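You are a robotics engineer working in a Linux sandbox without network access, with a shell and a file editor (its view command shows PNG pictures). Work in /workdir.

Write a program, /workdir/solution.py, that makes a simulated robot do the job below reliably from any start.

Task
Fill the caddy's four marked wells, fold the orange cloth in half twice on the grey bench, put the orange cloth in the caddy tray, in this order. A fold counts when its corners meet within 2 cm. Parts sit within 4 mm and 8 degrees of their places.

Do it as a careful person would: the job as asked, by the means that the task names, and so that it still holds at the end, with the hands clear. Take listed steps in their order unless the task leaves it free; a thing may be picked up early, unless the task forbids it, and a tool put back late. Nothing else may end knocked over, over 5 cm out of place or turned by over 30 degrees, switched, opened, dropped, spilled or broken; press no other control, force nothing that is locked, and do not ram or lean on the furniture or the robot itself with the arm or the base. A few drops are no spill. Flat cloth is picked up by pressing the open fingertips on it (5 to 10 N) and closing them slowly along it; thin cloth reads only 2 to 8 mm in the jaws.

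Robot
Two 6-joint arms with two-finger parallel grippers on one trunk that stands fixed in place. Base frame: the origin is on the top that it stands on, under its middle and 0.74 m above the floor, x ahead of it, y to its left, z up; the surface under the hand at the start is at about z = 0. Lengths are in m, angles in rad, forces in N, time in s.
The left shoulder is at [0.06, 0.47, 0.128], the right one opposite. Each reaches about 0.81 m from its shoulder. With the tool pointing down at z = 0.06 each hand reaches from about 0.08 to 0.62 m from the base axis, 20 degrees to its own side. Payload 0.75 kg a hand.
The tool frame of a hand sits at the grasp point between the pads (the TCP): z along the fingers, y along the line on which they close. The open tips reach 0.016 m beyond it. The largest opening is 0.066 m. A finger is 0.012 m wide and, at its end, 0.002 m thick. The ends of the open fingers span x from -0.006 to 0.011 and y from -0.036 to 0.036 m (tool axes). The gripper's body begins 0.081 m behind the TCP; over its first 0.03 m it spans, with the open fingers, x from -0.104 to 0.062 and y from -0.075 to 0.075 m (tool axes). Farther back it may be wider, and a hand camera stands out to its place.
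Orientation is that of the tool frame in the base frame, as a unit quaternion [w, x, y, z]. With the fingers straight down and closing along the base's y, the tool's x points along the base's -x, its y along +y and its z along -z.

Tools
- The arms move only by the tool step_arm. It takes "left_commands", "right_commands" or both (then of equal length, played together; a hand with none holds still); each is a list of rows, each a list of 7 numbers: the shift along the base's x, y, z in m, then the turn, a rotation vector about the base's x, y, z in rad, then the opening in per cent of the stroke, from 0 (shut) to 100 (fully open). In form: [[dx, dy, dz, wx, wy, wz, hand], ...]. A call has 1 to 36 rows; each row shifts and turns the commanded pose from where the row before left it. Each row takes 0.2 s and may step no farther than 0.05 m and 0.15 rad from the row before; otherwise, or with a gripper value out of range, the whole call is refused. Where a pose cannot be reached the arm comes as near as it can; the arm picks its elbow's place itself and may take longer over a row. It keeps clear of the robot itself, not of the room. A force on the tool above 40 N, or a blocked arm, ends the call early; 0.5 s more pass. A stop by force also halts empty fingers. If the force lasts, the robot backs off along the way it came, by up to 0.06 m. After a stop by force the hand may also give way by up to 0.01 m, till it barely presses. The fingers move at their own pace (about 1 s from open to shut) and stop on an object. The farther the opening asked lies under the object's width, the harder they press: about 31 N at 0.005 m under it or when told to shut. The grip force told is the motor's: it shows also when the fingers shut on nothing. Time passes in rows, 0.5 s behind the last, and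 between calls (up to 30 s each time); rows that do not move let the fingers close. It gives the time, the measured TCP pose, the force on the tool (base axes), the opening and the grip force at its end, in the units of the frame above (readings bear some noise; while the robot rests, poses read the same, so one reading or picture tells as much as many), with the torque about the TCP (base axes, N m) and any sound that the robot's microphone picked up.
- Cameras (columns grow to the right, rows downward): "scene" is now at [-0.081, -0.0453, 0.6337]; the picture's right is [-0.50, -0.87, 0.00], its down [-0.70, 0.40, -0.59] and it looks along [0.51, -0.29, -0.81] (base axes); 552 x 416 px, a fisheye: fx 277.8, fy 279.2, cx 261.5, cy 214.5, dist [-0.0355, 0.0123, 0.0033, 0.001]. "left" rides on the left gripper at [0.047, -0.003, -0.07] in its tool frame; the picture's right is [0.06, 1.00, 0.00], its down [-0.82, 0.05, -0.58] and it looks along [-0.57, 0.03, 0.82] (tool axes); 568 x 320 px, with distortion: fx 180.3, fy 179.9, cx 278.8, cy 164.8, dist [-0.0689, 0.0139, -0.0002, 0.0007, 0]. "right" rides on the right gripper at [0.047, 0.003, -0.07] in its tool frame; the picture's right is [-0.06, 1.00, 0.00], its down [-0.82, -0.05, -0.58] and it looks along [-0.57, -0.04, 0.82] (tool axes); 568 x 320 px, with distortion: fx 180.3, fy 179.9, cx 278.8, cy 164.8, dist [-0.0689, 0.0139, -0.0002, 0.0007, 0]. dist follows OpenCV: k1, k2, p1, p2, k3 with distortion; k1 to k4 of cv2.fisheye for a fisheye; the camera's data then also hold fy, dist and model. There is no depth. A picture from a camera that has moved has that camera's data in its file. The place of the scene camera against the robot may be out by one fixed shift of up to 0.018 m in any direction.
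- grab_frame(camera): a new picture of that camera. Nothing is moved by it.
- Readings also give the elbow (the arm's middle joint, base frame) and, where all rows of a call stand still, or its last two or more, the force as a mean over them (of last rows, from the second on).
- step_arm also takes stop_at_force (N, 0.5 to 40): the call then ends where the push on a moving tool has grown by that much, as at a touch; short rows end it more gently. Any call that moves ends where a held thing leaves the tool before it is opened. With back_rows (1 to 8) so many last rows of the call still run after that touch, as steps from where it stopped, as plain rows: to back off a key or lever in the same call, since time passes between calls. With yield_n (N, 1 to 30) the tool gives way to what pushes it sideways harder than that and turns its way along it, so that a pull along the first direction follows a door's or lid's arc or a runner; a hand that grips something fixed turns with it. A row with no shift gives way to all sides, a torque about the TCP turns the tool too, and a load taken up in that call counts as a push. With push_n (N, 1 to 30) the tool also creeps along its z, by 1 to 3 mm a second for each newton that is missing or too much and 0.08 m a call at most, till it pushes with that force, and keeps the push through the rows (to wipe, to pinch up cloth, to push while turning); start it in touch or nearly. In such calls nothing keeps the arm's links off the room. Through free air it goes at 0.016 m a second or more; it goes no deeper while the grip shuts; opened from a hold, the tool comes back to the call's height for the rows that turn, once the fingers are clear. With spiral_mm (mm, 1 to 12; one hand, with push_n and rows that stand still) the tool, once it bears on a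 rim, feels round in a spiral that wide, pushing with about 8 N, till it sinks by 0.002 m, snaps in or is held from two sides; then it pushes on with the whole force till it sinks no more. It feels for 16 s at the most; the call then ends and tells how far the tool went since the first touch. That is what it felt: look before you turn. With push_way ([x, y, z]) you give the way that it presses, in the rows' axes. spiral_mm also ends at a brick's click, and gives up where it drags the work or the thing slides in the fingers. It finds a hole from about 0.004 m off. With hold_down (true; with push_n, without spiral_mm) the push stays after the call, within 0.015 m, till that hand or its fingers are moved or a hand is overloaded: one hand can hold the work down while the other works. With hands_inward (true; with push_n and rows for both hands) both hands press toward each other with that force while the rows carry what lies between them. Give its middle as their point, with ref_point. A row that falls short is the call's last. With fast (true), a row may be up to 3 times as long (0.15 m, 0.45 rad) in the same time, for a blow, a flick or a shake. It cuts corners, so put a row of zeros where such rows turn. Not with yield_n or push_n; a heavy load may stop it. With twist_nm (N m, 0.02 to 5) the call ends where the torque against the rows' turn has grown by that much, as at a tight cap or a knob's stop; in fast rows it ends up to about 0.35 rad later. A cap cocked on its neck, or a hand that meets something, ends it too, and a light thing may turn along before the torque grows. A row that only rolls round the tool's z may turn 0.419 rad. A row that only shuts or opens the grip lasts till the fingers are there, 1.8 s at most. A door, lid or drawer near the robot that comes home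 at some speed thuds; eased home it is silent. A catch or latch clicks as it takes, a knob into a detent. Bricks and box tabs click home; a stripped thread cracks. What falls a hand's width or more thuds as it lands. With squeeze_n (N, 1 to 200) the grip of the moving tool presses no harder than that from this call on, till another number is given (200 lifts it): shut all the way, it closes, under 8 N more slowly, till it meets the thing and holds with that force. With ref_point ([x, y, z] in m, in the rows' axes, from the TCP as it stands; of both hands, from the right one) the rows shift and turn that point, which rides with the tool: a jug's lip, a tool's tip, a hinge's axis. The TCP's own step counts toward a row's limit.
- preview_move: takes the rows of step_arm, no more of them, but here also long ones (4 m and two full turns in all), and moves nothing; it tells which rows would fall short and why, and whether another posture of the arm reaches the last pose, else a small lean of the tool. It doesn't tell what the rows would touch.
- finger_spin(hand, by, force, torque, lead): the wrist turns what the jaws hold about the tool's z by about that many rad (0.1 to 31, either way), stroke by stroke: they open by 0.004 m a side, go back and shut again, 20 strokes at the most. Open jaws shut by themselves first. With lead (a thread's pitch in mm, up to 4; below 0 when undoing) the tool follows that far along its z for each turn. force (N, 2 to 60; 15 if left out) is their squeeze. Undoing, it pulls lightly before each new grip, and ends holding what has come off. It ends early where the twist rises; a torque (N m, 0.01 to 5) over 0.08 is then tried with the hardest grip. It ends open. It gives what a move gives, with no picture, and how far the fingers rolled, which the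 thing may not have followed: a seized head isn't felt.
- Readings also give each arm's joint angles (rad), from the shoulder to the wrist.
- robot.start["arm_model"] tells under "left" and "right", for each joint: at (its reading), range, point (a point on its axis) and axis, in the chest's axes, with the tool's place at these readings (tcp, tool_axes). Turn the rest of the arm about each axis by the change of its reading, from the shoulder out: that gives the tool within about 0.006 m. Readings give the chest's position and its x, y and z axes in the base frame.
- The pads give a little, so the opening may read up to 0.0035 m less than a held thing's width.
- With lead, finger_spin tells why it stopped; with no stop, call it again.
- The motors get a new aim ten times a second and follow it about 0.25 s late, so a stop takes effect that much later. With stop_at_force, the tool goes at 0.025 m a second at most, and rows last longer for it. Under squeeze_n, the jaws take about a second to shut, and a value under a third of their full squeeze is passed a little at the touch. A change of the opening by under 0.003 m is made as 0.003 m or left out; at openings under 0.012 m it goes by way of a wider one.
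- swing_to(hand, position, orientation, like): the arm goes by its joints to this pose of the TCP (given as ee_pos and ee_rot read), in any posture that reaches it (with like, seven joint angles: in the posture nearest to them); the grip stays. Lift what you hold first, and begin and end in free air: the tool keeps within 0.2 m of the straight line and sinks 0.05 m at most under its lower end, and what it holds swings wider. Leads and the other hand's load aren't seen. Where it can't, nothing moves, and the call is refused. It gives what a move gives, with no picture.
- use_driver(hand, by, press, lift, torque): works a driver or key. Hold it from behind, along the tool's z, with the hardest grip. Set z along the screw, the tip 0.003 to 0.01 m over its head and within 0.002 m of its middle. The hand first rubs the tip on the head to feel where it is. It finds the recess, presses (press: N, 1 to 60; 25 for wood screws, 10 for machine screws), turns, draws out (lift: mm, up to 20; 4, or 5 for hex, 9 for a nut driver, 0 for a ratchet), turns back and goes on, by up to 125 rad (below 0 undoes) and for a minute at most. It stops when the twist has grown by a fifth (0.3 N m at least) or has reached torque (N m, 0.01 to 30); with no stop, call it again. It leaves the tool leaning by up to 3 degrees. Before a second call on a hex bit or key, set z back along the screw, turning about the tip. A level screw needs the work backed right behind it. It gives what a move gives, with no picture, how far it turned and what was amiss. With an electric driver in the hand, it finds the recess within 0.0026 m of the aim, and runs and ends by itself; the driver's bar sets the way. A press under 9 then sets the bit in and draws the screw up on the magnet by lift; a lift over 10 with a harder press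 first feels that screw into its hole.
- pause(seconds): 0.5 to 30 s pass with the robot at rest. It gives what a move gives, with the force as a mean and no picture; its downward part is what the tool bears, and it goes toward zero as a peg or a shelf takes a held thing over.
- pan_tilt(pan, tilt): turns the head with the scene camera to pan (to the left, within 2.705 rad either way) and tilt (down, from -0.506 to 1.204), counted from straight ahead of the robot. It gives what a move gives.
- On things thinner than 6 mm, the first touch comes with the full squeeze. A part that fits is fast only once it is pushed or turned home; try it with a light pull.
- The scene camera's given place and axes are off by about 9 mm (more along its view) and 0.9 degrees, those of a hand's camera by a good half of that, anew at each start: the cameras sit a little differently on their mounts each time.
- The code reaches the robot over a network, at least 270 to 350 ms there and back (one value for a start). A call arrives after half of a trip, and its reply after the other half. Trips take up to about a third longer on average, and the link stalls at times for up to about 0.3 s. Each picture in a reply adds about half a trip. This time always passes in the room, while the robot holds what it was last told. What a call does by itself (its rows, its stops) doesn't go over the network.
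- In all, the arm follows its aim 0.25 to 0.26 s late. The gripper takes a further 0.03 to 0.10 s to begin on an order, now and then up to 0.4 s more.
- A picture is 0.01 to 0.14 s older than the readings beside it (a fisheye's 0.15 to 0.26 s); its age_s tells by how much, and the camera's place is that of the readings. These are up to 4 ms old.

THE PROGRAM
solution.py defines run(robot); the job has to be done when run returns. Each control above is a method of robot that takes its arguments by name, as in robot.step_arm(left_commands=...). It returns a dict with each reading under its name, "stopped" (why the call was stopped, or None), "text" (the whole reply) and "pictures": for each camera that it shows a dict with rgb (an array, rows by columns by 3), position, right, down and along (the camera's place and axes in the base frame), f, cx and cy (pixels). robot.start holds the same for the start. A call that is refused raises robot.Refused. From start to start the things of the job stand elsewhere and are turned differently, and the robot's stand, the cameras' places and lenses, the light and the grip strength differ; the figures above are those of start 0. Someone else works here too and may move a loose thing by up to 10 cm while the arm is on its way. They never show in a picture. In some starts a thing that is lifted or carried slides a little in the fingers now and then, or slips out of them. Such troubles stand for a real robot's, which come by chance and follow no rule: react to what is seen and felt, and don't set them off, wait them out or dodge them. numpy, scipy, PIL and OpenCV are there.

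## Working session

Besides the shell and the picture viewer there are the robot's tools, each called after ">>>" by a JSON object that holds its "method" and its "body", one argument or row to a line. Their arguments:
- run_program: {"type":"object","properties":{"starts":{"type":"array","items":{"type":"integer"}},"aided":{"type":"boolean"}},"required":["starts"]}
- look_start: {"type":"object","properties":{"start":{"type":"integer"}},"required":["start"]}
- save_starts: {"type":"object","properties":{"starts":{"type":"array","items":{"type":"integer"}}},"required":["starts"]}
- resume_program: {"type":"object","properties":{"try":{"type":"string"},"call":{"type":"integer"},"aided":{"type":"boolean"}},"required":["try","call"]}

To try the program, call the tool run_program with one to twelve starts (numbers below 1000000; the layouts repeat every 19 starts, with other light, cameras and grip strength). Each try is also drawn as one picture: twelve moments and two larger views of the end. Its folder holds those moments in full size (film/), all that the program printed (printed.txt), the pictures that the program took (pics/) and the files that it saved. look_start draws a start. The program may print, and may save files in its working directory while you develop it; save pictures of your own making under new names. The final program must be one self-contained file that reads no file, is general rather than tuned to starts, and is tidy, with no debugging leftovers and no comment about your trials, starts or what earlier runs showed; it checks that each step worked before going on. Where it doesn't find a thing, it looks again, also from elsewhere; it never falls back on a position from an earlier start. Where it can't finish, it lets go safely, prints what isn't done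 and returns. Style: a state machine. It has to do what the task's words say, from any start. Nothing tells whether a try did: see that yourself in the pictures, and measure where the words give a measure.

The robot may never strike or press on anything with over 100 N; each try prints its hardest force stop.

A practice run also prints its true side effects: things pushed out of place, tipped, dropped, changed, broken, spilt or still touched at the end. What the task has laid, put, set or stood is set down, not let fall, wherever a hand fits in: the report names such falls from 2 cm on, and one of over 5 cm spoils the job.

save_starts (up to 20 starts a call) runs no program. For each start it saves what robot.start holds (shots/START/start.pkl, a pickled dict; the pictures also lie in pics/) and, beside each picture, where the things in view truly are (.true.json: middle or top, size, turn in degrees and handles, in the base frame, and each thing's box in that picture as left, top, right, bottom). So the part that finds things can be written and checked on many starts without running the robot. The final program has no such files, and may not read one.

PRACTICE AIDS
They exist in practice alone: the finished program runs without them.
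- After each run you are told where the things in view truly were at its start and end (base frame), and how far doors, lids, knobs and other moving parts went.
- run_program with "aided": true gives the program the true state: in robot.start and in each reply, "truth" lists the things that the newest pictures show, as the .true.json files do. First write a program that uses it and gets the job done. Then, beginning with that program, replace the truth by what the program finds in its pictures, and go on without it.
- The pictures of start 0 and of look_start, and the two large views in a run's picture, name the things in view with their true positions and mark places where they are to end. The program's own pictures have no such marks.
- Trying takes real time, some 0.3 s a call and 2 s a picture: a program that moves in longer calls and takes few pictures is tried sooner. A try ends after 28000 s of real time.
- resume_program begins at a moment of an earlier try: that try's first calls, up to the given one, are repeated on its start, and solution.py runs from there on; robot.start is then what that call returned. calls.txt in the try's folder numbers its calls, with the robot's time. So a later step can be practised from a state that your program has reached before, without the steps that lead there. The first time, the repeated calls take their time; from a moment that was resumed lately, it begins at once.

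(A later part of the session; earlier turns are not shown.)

```bash
cd /workdir; ls; ls dev tmp | head -120; wc -l dev/*.py
```

```text
dev
dev_021
dev_026
old
pics
runs
shots
solution.py
start0
tmp
dev:
build.sh
e1.py
e2.py
lib0.py
p1_base.py
p2_vision.py
p3_arms.py
p4_parts.py
p5_cloth.py
p7_dbg.py
p8_job.py
p9_fold.py
x_air.py
x_c.py
x_cr.py
x_drop.py
x_edge.py
x_fast.py
x_flip.py
x_fold.py
x_iron.py
x_lay.py
x_mid.py
x_mid2.py
x_one.py
x_p2.py
x_pinch.py
x_rel.py
x_res.py
x_two.py

tmp:
S.pkl
a.png
after.py
arm.py
b.png
c0000.jpg
cadcal.py
col.py
ds.py
e.py
ed.py
fing.py
fing2.py
j1.py
j2.py
l.sh
lag.npy
last.sh
ld.py
log.txt
m.sh
mont.py
o.txt
off.py
q.py
r.sh
raw.py
rect.py
rel.sh
rounds.py
s.sh
scene_ds.pkl
t1.py
t2.py
t3.py
t4.py
t5.py
tr.py
v.py
x_v.py
    28 dev/e1.py
    33 dev/e2.py
   116 dev/lib0.py
   230 dev/p1_base.py
   338 dev/p2_vision.py
   208 dev/p3_arms.py
    68 dev/p4_parts.py
   182 dev/p5_cloth.py
    46 dev/p7_dbg.py
   424 dev/p8_job.py
   462 dev/p9_fold.py
    30 dev/x_air.py
    53 dev/x_c.py
    42 dev/x_cr.py
    15 dev/x_drop.py
    65 dev/x_edge.py
    54 dev/x_fast.py
    87 dev/x_flip.py
   223 dev/x_fold.py
    36 dev/x_iron.py
    26 dev/x_lay.py
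    61 dev/x_mid.py
    48 dev/x_mid2.py
    48 dev/x_one.py
    31 dev/x_p2.py
    63 dev/x_pinch.py
    56 dev/x_rel.py
     9 dev/x_res.py
    47 dev/x_two.py
  3129 total
```

```bash
cd /workdir; cat dev/p9_fold.py
```

```text
# ---------------------------------------------------------------- the cloth's part of the job

AHEAD, LEFT = way(0.0), way(np.pi / 2)
NEAR, FAR = 0.15, 0.62      # the ends of the lane along which the cloth is worked
# Ways of the fingertips that hold the cloth, as x and height: to hang it up, to lay its lower half down
# away from the robot, to come back over that half, and to lay all of it down toward the robot.
HANG = ((0.19, 0.31), (0.19, 0.29))
TRAIL = ((0.19, 0.27), (0.25, 0.24), (0.34, 0.215), (0.44, 0.125), (0.47, 0.11))
RETURN = ((0.43, 0.125), (0.385, 0.095), (0.36, 0.05))
SPREAD = ((0.54, 0.31), (0.54, 0.27), (0.42, 0.22), (0.28, 0.07))
# The arc that takes one end of the strip over to the other, as the share of the way and the height.
FLIP = np.array([(0.15, 0.056), (0.31, 0.088), (0.52, 0.1), (0.76, 0.088), (0.89, 0.06), (0.94, 0.04)])
CLOSING = np.linspace(JAWS, 0.0, 9)[1:]     # the openings of a pinch, row by row
CLOTH_TRIES = 24

# Both hands hold an edge across a track, a span apart; side is 1 if the cloth lay farther along the track, else -1.
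Hold = namedtuple("Hold", "origin along span side")
Lead = namedtuple("Lead", "edge goal facing depth")     # to bring the edge of a folded cloth to a goal, facing a way


class Job(Wells):

    def __init__(self, robot):
        super().__init__(robot)
        self.tilts = {hand: [] for hand in HANDS}
        self.drift = np.zeros(3)        # where the hands find the cloth against where the scene camera has it
        self.lane = None
        self.outline = self.plans = self.lead = self.hold = self.insets = self.targets = None
        self.way_back = None            # the state that lays the held cloth down again after a setback
        self.creases = []               # for each fold made, the way that its crease faces
        self.drags = []                 # from where to where corners have been dragged since the cloth was lifted

    # ------------------------------------------------------------ seeing the cloth

    def see_cloth(self):
        """Takes the cloth's outline from the scene camera, and finds the strip of bench that has most room for it."""
        view = self.overview()
        self.map_clutter(view, but_cloth=True)
        view.free = ~np.any([part.cover(view, pose, 0.01) for part, pose in self.parts.items()], 0)
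        view.origin = view.origin + self.drift
        self.outline = Outline(view, np.array([0.36, 0.12, 0.0]), 0.36, 0.002)
        show(self.outline, self.outline.corners(), name="s")  #D
        self.clutter[:, :2] += self.drift[:2]
        self.place_caddy(Caddy(self.caddy.origin + self.drift, self.caddy.axes))
        obstacles = self.obstacles()
        beside = obstacles[(obstacles[:, 0] > 0.15) & (obstacles[:, 0] < 0.54)]
        ys = np.arange(0.0, 0.17, 0.005)
        room = (np.abs(beside[:, 1] - ys[:, None]) - beside[:, 2]).min(1)
        self.lane = ys[np.argmax(np.minimum(room, 0.2) - 0.01 * ys)]
        log("lane", self.lane, room.max(), self.drift)  #D

    def see_corner(self, hand, corner, reach):
        """The corner as a hand's camera shows it, within reach of where it was expected."""
        outline = Outline(self.arms.look(hand), corner.tip, 0.11, 0.001)
        found = outline.corners(0.035) if corner.score > VAGUE else [
            corner._replace(tip=point) for point in outline.points[outline.seen]]
        found = [c for c in found if np.linalg.norm(c.tip - corner.tip) < reach and c.inward @ corner.inward > 0.7]
        show(outline, found[:3], [corner.tip], "h")  #D
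        if not found:
            raise Setback("the cloth's corner is not where it was")
        return max(found, key=lambda c: c.score - np.linalg.norm(c.tip - corner.tip) / reach)

    def sight(self, plans):
        """Looks at each hand's corner from two heights. How the corner seems to shift tells how the hand truly leans."""
        arms, sighted = self.arms, {}
        self.reach_for({hand: (pinch_at(plan)[0] + 0.1 * plan.axes[:, 2] / plan.axes[2, 2], plan.axes)
                        for hand, plan in plans.items()}, STROKE)
        far = {hand: plan._replace(corner=self.see_corner(hand, plan.corner, 0.05)) for hand, plan in plans.items()}
        heights = {hand: arms.pose[hand][0][2] for hand in plans}
        arms.move({hand: [(pinch_at(plan)[0] + 0.025 * UP, plan.axes)] for hand, plan in far.items()}, 0.025, 1.0)
        for hand, (cost, before, axes) in far.items():
            corner = self.see_corner(hand, before, 0.02)
            slope = (before.tip - corner.tip) / (heights[hand] - arms.pose[hand][0][2])
            across = axes[:, 1] @ turn(outward(hand, corner.tip) * UP)
            if min(before.score, corner.score) > 0.4 and np.linalg.norm(slope) < 0.15:
                self.tilts[hand].append((across, slope @ axes[:, 1]))
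            tilt = self.tilt(hand, corner.tip, axes)
            log("corner", hand, round(before.score, 2), round(corner.score, 2), corner.tip, "off", (1000 * (corner.tip - plans[hand].corner.tip)).round(), "vis %.1f used %.1f" % (np.degrees(slope @ axes[:, 1]), np.degrees(tilt @ axes[:, 1])), "true", near_truth(corner.tip))  #D
            corner = corner._replace(tip=corner.tip - 0.025 * tilt)
            sighted[hand] = Pinch(cost, corner, turn(np.cross(tilt, UP)) @ axes)
        self.drift += 0.5 * np.mean([sighted[hand].corner.tip - plans[hand].corner.tip for hand in plans], 0)
        return sighted

    def tilt(self, hand, point, axes):
        """How a hand truly leans along the line of its jaws, from its sightings; later ones count more."""
        rows = np.array([np.r_[across[:2], slope] for across, slope in self.tilts[hand]]).reshape(-1, 3)
        rows = np.vstack([rows * 0.7 ** np.arange(len(rows))[::-1, None], 0.15 * np.eye(2, 3)])
        across = axes[:, 1] @ turn(outward(hand, point) * UP)
        return np.linalg.lstsq(rows[:, :2], rows[:, 2], rcond=None)[0] @ across[:2] * axes[:, 1]

    def see_targets(self, forward):
        """Finds the corners of the lower half, which lie a little ahead of the hands, for them to be met."""
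        self.targets = {}
        for hand in HANDS:
            tip, inside = level(self.arms.point(hand, TIP)), facing(self.arms.pose[hand][1])
            guess = Corner(1.0, tip + 0.05 * forward - self.insets[hand] * inside, unit(inside - forward))
            self.targets[hand] = self.see_corner(hand, guess, 0.06)
        span = np.linalg.norm(self.targets["left"].tip - self.targets["right"].tip)
        log("LOWER", round(1000 * span), [(round(c.score, 2), near_truth(c.tip)) for c in self.targets.values()])  #D
        leeway = min(0.011 + 0.005 * self.tries["lift"], 0.03) if not self.creases else 0.035
        if abs(span - SIDE / 2 ** len(self.creases)) > leeway:
            raise Setback("the lower half's corners do not lie flat")

    # ------------------------------------------------------------ handling the cloth

    def reach_for(self, goals, opening):
        """Takes each hand, its jaws that far open, to a pose over whatever stands between."""
        paths = {}
        for hand, goal in goals.items():
            self.arms.opening[hand] = opening
            poses = route(hand, self.arms.pose[hand], goal, hand_points(STROKE), self.obstacles())
            paths[hand] = poses + poses[-1:] * (4 - len(poses))
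        self.arms.move(paths, 0.045)

    def slide(self, paths, force):
        """Presses the fingertips on the cloth at each path's first pose and draws it along through the others."""
        arms = self.arms
        arms.move({hand: [(poses[0][0] + 0.009 * UP, poses[0][1])] for hand, poses in paths.items()}, 0.02, 1.0)
        arms.touch(paths, force)
        arms.move({hand: [(level(point, arms.aim[hand][0][2]), axes) for point, axes in poses[1:]]
                   for hand, poses in paths.items()}, 0.015, 0.0, push_n=force, push_way=[0, 0, -1])
        arms.aim.update({hand: arms.pose[hand] for hand in paths})
        arms.shift({hand: 0.08 * UP for hand in paths}, 0.03)

    def pinch(self, poses, advances):
        """Gathers the cloth between the fingertips, while each hand advances by so much."""
        arms = self.arms
        goals = {hand: tcp + 0.007 * UP for hand, (tcp, _) in poses.items()}
        arms.opening.update({hand: JAWS for hand in poses})
        arms.move({hand: [(goals[hand], axes)] for hand, (_, axes) in poses.items()}, 0.01, 1.0)
        arms.settle(goals, np.zeros(3), np.array([0.003, 0.003, 0.006]))
        arms.touch(poses, 7)
        for hand in poses: log("touch", hand, (1000 * (arms.pose[hand][0] - poses[hand][0]) @ poses[hand][1]).round(1))  #D
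        for _ in range(4):
            ramp = CLOSING[CLOSING < max(0.004, min(map(arms.gap, poses)) - 0.003)]
            try:
                arms.press({hand: ramp for hand in poses}, 7, shifts={
                    hand: np.tile(advance / len(CLOSING), (len(ramp), 1)) for hand, advance in advances.items()})
                break
            except Setback:
                pass
        for hand in poses: log("closed", hand, (1000 * (arms.pose[hand][0] - poses[hand][0]) @ poses[hand][1]).round(1), arms.gap(hand))  #D

    def pinch_edge(self):
        """Pinches both ends of the planned edge and peels it off the bench; gives the pinches and their spots."""
        arms, plans = self.arms, self.sight(self.plans)
        T("before")  #D
        self.pinch({hand: pinch_at(plan, self.bite + 0.005 * self.tries["layer"]) for hand, plan in plans.items()},
                   {hand: JAWS / 2 * sweep_of(plan) for hand, plan in plans.items()})
        spots = {hand: level(arms.point(hand, TIP)) for hand in HANDS}
        self.insets = {hand: (spots[hand] - plan.corner.tip) @ facing(plan.axes) for hand, plan in plans.items()}
        arms.shift({hand: 0.035 * UP + 0.02 * sweep_of(plan) for hand, plan in plans.items()}, 0.015)
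        T("peeled"); log("PINCH", round(1000 * np.linalg.norm(spots["left"] - spots["right"])), self.insets)  #D
        return plans, spots["left"], spots["right"]

    def check_hold(self, hands):
        for hand in hands: log("HOLD", hand, self.arms.gap(hand), self.arms.squeeze(hand), near_truth(self.arms.point(hand, TIP)))  #D
        if not all(self.arms.gap(hand) > 0.0006 and self.arms.squeeze(hand) > 2.5 for hand in hands):
            raise Setback("the cloth is not in the fingers")

    def check_bare(self, hand, plan):
        """Looks whether a layer has stayed behind where a corner was taken up."""
        view = self.arms.look(hand)
        snap(view, "w")  #D
        spots = view.project([plan.corner.tip + a * sweep_of(plan) + b * facing(plan.axes)
                              for a, b in product(np.linspace(0.0, 0.035, 8), np.linspace(0.0, 0.06, 13))])
        log("BARE", view.holds(view.mask("orange") & view.free, spots).mean(), view.holds(view.free, spots).mean())  #D
        if view.holds(view.mask("orange") & view.free, spots).mean() > 0.1:
            self.tries["layer"] += 1
            raise Setback("a layer of the cloth has stayed behind")

    def carry_edge(self, stations, step, **options):
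        """Takes the edge that both hands hold along its track, through stations of distance and height."""
        origin, along, span, _ = self.hold
        poses = [abreast(origin + distance * along + height * UP, along, span) for distance, height in stations]
        self.arms.move({hand: [pose[hand] for pose in poses] for hand in HANDS}, step, **options)

    def lay_edge(self, distance, sense):
        """Lowers the held edge there and lets it unroll from the fingers, along the track or against it."""
        arms, forward, height = self.arms, sense * self.hold.along, self.low + 0.007 * len(self.creases)
        self.carry_edge([(distance - sense * 0.008, 0.04), (distance, height)], 0.01, trust=1.0)
        arms.settle({hand: arms.aim[hand][0] for hand in HANDS}, np.zeros(3), np.array([0.002, 0.002, 0.004]))
        T("down"); log("  tips", [arms.point(h, TIP) for h in HANDS], [arms.gap(h) for h in HANDS])  #D
        self.way_back = None
        log("CURLED", sense == self.hold.side)  #D
        if sense == self.hold.side:
            arms.grip({hand: 0.016 for hand in HANDS})
            T("opened")  #D
            arms.shift({hand: 0.045 * forward - 0.004 * UP for hand in HANDS}, 0.01)
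        else:
            arms.work_jaws({hand: np.linspace(0.01, 0.06, 6) for hand in HANDS},
                           {hand: np.tile(0.005 * forward, (6, 1)) for hand in HANDS})
        T("wiped")  #D
        arms.shift({hand: 0.06 * UP for hand in HANDS}, 0.03)
        for h in HANDS: snap(arms.look(h), "w")  #D

    low, bite, unroll = 0.014, BITE, (0.03, 0.034)

    # ------------------------------------------------------------ deciding what the cloth needs

    def survey_cloth(self):
        self.tries["cloth"] += 1
        self.see_cloth()
        log("AREA", round(self.outline.area / SIDE ** 2, 2), len(self.creases), [(round(s.flaw), round(1000 * s.span)) for s in self.outline.sides()], [(round(float(e.flaw), 1), round(np.degrees(bearing(e.out)))) for e in self.outline.hems(9)[:2]]); T("survey")  #D
        while self.creases and not self.outline.is_folded(len(self.creases)):
            log("UNDONE")  #D
            self.creases.pop()
        if self.tries["cloth"] > CLOTH_TRIES:
            return None
        return (self.judge_open, self.judge_strip, self.judge_square)[len(self.creases)]

    def judge_open(self):
        """A cloth that shows a whole side is taken up by it. Any other is dragged, or lifted by a part of a side."""
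        dragged = len(self.drags) >= (1 if self.tries["lift"] else 3)
        for edge in self.outline.hems() + (self.outline.stretches()[:3] if dragged else []):
            self.plans = pinch_pair(edge, self.obstacles())
            if self.plans:
                log("PAIR", round(edge.flaw, 1), round(1000 * edge.span), round(np.degrees(bearing(edge.out))), [(round(p.cost, 1), round(np.degrees(bearing(facing(p.axes)))), round(np.degrees(lean_of(p.axes)))) for p in self.plans.values()])  #D
                return self.lift_cloth
        return self.drag_cloth

    def judge_strip(self):
        """The strip is folded from the end that, facing the robot, has the first crease on the right."""
        sides, obstacles = self.outline.sides(), self.obstacles()
        end = max(sides, key=lambda side: side.out @ np.cross(self.creases[0], UP))
        along = unit(sides[[side is end for side in sides].index(True) - 2].middle - end.middle)
        self.lead = Lead(end._replace(out=-along), None, -AHEAD, SIDE)
        log("FLIPCOST", flip_cost(end.middle, along, obstacles), end.middle, along)  #D
        if along[0] > 0.85 and flip_cost(end.middle, along, obstacles) < 6:
            poses = abreast(end.middle, along, 0.085)
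            self.plans = {hand: Pinch(0.0, corner, poses[hand][1]) for hand, corner in zip(HANDS, (end.left, end.right))}
            return self.flip_strip
        goals = np.array([[x, self.lane - y, 0.0] for y in (0.0, 0.03, 0.06) for x in np.arange(0.11, 0.3, 0.01)])
        costs = np.minimum([flip_cost(goal, AHEAD, obstacles) for goal in goals], 10).reshape(3, -1)
        self.lead = self.lead._replace(goal=goals[gaussian_filter1d(costs, 2.0, mode="constant", cval=10).argmin()])
        return self.turn_strip

    def judge_square(self):
        """The folded cloth is brought up beside the tray, its last crease first."""
        edge = max(self.outline.sides(), key=lambda side: side.out @ self.creases[1])
        pull = self.caddy.axes[:, 0] * -np.sign(self.caddy.axes[1, 0])
        self.lead = Lead(edge, level(self.caddy.at(Caddy.TRAY)) - 0.17 * pull, pull, SIDE / 2)
        ready = edge.out @ pull > 0.95 and np.linalg.norm(edge.middle - self.lead.goal) < 0.04
        return self.carry_cloth if ready else self.turn_square

    # ------------------------------------------------------------ opening the cloth

    def drag_cloth(self):
        """Drags a corner along the bench to an end of the lane, which draws the cloth open."""
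        arms, hand, middle, options = self.arms, "left", self.outline.middle, []
        ends = [corner.tip for hem in self.outline.hems() for corner in (hem.left, hem.right)]
        for corner, far in product(self.outline.corners(), (False, True)):
            goal = np.array([FAR, self.lane, 0.0] if far else [NEAR, min(self.lane, 0.06), 0.0])
            gain = np.linalg.norm(goal - middle) - np.linalg.norm(corner.tip - middle)
            out = unit(corner.tip - middle) @ unit(goal - middle)
            useful = not self.drags if far else any(np.allclose(corner.tip, end) for end in ends)
            repeats = sum(np.linalg.norm(np.r_[corner.tip, goal] - drag) < 0.05 for drag in self.drags)
            cost = 2 * (1 - out) ** 2 - 5 * corner.score - 50 * min(gain, 0.15) - 4 * useful + 4 * repeats
            options.append((cost, corner, goal))
        _, corner, goal = min(options, key=first)
        self.drags.append(np.r_[corner.tip, goal])
        log("DRAG", round(corner.score, 2), corner.tip, goal)  #D
        plan = Pinch(0.0, corner, tool_axes(outward(hand, corner.tip)))
        try:
            plan = self.sight({hand: plan})[hand]
        except Setback:
            pass
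        spot = plan.corner.tip + 0.018 * plan.corner.inward - plan.axes @ TIP
        arms.opening[hand] = 0.004
        arms.move({hand: [(spot + 0.05 * UP, plan.axes)]}, 0.02, 1.0, rest=4)
        self.slide({hand: [(spot, plan.axes), (goal, plan.axes)]}, 5)
        return self.survey_cloth

    def lift_cloth(self):
        """Takes the open cloth up by an edge, so that it hangs from both hands."""
        self.tries["lift"] += 1
        self.tries["lay"], self.drags = 0, []
        plans, left, right = self.pinch_edge()
        self.check_hold(HANDS)
        span, most = np.linalg.norm(left - right), SIDE - sum(self.insets.values()) - 0.004
        whole = span > most - 0.04 and min(plan.corner.score for plan in plans.values()) > VAGUE
        side = np.sign(np.cross(sweep_of(plans["left"]), left - right)[2])
        self.hold = Hold(self.lane * LEFT, AHEAD, min(span + 0.012 * whole, most), side)
        self.way_back = self.spread_cloth
        self.carry_edge([(np.clip((left + right)[0] / 2 + 0.06 * sweep_of(plans["left"])[0], 0.22, 0.45), 0.18)], 0.025)
        return self.lay_half if whole else self.spread_cloth

    def spread_cloth(self):
        """Lays all of the hanging cloth down toward the robot."""
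        self.carry_edge([(self.arms.point("left", TIP)[0], 0.2), SPREAD[0]], 0.035, rest=6)
        self.carry_edge(SPREAD[1:], 0.02)
        self.lay_edge(0.235, -1)
        return self.survey_cloth

    # ------------------------------------------------------------ folding

    def lay_half(self):
        """Lays the hanging cloth's lower half face down, and looks whether its corners have come to lie flat."""
        self.tries["lay"] += 1
        self.carry_edge(HANG, 0.035, rest=6)
        self.check_hold(HANDS)
        T("hang")  #D
        self.carry_edge(TRAIL + RETURN, 0.02)
        T("short")  #D
        self.check_hold(HANDS)
        try:
            self.see_targets(-AHEAD)
        except Setback:
            self.carry_edge(RETURN[::-1], 0.03)
            return self.lay_half if self.tries["lay"] < 2 else self.spread_cloth
        return self.close_fold

    def flip_strip(self):
        """Takes the near end of the strip over toward its far end."""
        end = self.lead.edge
        plans, left, right = self.pinch_edge()
        shift = np.mean([plans[hand].corner.tip - self.plans[hand].corner.tip for hand in HANDS], 0)
        whole_way = end.middle + shift - (SIDE - self.unroll[1]) * end.out - (left + right) / 2
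        self.hold = Hold((left + right) / 2, unit(whole_way), np.linalg.norm(left - right), 1)
        self.way_back = self.unflip_strip
        self.check_hold(HANDS)
        self.check_bare("left", plans["left"])
        self.carry_edge(FLIP * [np.linalg.norm(whole_way), 1], 0.02)
        T("short")  #D
        self.check_hold(HANDS)
        self.see_targets(self.hold.along)
        return self.close_fold

    def unflip_strip(self):
        """Takes the strip's end back to where it lay."""
        come = (self.arms.point("left", TIP) - self.hold.origin) @ self.hold.along
        self.carry_edge([station for station in FLIP[::-1] * [0.21, 1] if station[0] < max(come, 0.04)], 0.02)
        self.lay_edge(-0.003, -1)
        return self.survey_cloth

    def close_fold(self):
        """Lays the held corners on those of the lower half. Of the strip's, the open ones count most."""
        across = unit(self.targets["left"].tip - self.targets["right"].tip)
        left = self.targets["left"].tip - self.insets["left"] * across
        right = self.targets["right"].tip + self.insets["right"] * across
        most = self.hold.span + 0.003 if self.creases else SIDE - sum(self.insets.values()) - 0.003
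        span = np.clip(np.linalg.norm(left - right), self.hold.span - 0.003, most)
        middle = left - span / 2 * across if self.creases else (left + right) / 2
        self.hold, sense = Hold(middle, np.cross(across, UP), span, self.hold.side), 1 if self.creases else -1
        log("  targets", [c.tip for c in self.targets.values()], span)  #D
        self.lay_edge(-sense * self.unroll[len(self.creases)], sense)
        self.creases.append(-sense * self.hold.along)
        T("FOLD%d" % len(self.creases))  #D
        return self.survey_cloth

    # ------------------------------------------------------------ moving the folded cloth

    def course(self):
        """The places of the folded cloth's middle and the ways that its leading edge faces, from here to the goal."""
        edge, goal, facing_there, depth = self.lead
        angle, shares = np.clip(wrap(bearing(facing_there) - bearing(edge.out)), -1.9, 1.9), np.linspace(0, 1, 7)
        begin, end = edge.middle - depth / 2 * edge.out, goal - depth / 2 * facing_there
        log("TURN", round(np.degrees(angle)), begin, end)  #D
        self.creases = [turn(angle * UP) @ crease for crease in self.creases]
        return begin + np.outer(shares ** 1.5, end - begin), np.array([turn(s * angle * UP) @ edge.out for s in shares])

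    def press_path(self, hand, spots, outs):
        """The cost and poses of the best way for a hand to press on these spots, its jaws along these directions."""
        obstacles, options = self.obstacles(), []
        for flip, lean in product((np.pi / 2, -np.pi / 2), (0.0, 0.3, -0.3, 0.55, -0.55)):
            poses, costs = [], []
            for spot, out in zip(spots, outs):
                axes = tool_axes(bearing(out) + flip, lean)
                axes = turn(np.cross(self.tilt(hand, spot, axes), UP)) @ axes
                leant = within_reach(hand, spot - axes @ TIP, axes, 0.575)[1]
                poses.append((spot - leant @ TIP, leant))
                costs.append(min(room_cost(hand, *poses[-1], obstacles), 20) + 10 * np.linalg.norm(turn_between(axes, leant)))
            wraps = np.abs(np.diff([spin_of(hand, pose) for pose in poses])).max() > 3
            options.append((max(costs) + np.mean(costs) + 2 * lean ** 2 + 50 * wraps, poses))
        return min(options, key=first)

    def shove(self, paths, opening, force):
        self.reach_for({hand: (poses[0][0] + 0.06 * UP, poses[0][1]) for hand, poses in paths.items()}, opening)
        self.slide(paths, force)

    def turn_strip(self):
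        """Presses on the strip near both ends, and slides and turns it as a whole, keeping it taut."""
        (spots, outs), options = self.course(), []
        arms = np.linspace(0.092, 0.096, len(outs))[:, None] * outs
        for side in (1, -1):
            (left, right) = self.press_path("left", spots + side * arms, outs), self.press_path("right", spots - side * arms, outs)
            crossed = (side * outs[:, 1]).min() < -0.45 or not all(map(apart, left[1], right[1]))
            options.append((left[0] + right[0] + 50 * crossed, {"left": left[1], "right": right[1]}))
        log("  costs", [round(o[0], 1) for o in options])  #D
        self.shove(min(options, key=first)[1], 0.004, 6)
        return self.survey_cloth

    def turn_square(self):
        """Presses the open fingers on the middle of the folded cloth, and slides and turns it as a whole."""
        spots, outs = self.course()
        cost, poses, hand = min(((*self.press_path(hand, spots, outs), hand) for hand in HANDS), key=first)
        log("  cost", hand, round(cost, 1))  #D
        self.shove({hand: poses}, STROKE, 8)
        return self.survey_cloth

    def carry_cloth(self):
        """Pinches the folded cloth's spine and draws it over the tray's wall."""
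        arms, hand, edge, pull = self.arms, "right", self.lead.edge, self.lead.facing
        tray, obstacles = level(self.caddy.at(Caddy.TRAY)), self.obstacles()
        middle, end = edge.middle, tray + 0.06 * pull
        cost, flip, lean = min((2 * lean ** 2 + sum(
            room_cost(hand, spot - axes @ TIP, axes, obstacles[obstacles[:, 3] > 0.03]) for spot in (middle, end)), flip, lean)
            for flip, lean in product((np.pi / 2, -np.pi / 2), (0.0, 0.2, -0.2, 0.4, -0.4, 0.6))
            for axes in [tool_axes(bearing(pull) + flip, lean)])
        log("CARRY", tray, pull, cost, flip, lean)  #D
        axes = tool_axes(bearing(edge.out) + flip, lean)
        self.reach_for({hand: (middle + 0.08 * axes[:, 2] / axes[2, 2] - axes @ TIP, axes)}, STROKE)
        outline = Outline(arms.look(hand), middle, 0.16, 0.001)
        show(outline, outline.corners(), [middle], "h")  #D
        near = outline.points[outline.seen & (np.abs(np.cross(edge.out, outline.points - middle)[:, 2]) < 0.03)]
        middle = middle + ((near - middle) @ edge.out).max() * edge.out
        axes = turn(np.cross(self.tilt(hand, middle, axes), UP)) @ axes
        T("before")  #D
        self.pinch({hand: (middle - 0.012 * edge.out - axes @ TIP, axes)}, {})
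        arms.shift({hand: 0.035 * UP}, 0.015)
        self.check_hold([hand])
        axes = turn(wrap(bearing(pull) - bearing(edge.out)) * UP) @ axes
        for point in (tray - 0.12 * pull + 0.05 * UP, tray + 0.05 * UP, end + 0.035 * UP, end + 0.018 * UP):
            arms.move({hand: [(point - axes @ TIP, axes)]}, 0.012, 1.0)
            T("carry")  #D
        arms.grip({hand: 0.035}, 3)
        arms.shift({hand: 0.12 * UP}, 0.03)
        snap(arms.look(hand), "w")  #D
        self.park(); snap(arms.look("scene"), "v"); T("END")  #D
        return None

    # ------------------------------------------------------------ setbacks

    def free_cloth(self):
        """Lays down whatever of the cloth is still held, and lets go."""
        arms, way_back, self.way_back = self.arms, self.way_back, None
        if way_back:
            return way_back
        shut = [hand for hand in HANDS if arms.opening[hand] == 0]
        if shut:
            arms.move({hand: [(level(arms.pose[hand][0], 0.04), arms.pose[hand][1])] for hand in shut}, 0.02)
            arms.grip({hand: 0.03 for hand in shut}, 3)
        arms.shift({hand: 0.06 * UP for hand in HANDS}, 0.03)
        return self.survey_cloth

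    def run(self, state=None):
        state = state or self.survey
        began = time.time()  #D
        while state and self.tries["setback"] < 10:
            if time.time() - began > 2300 and state == self.survey_cloth: break  #D
            log("== STATE", state.__name__, self.arms.reply["t"], self.move and self.move.part.name)  #D
            try:
                state = state()
            except Setback as setback:
                log("SETBACK", setback)  #D
                self.tries["setback"] += 1
                state = self.free_cloth if self.tries["cloth"] else self.recover


def run(robot):
    robot = Spy(robot)  #D
    Job(robot).run()
```

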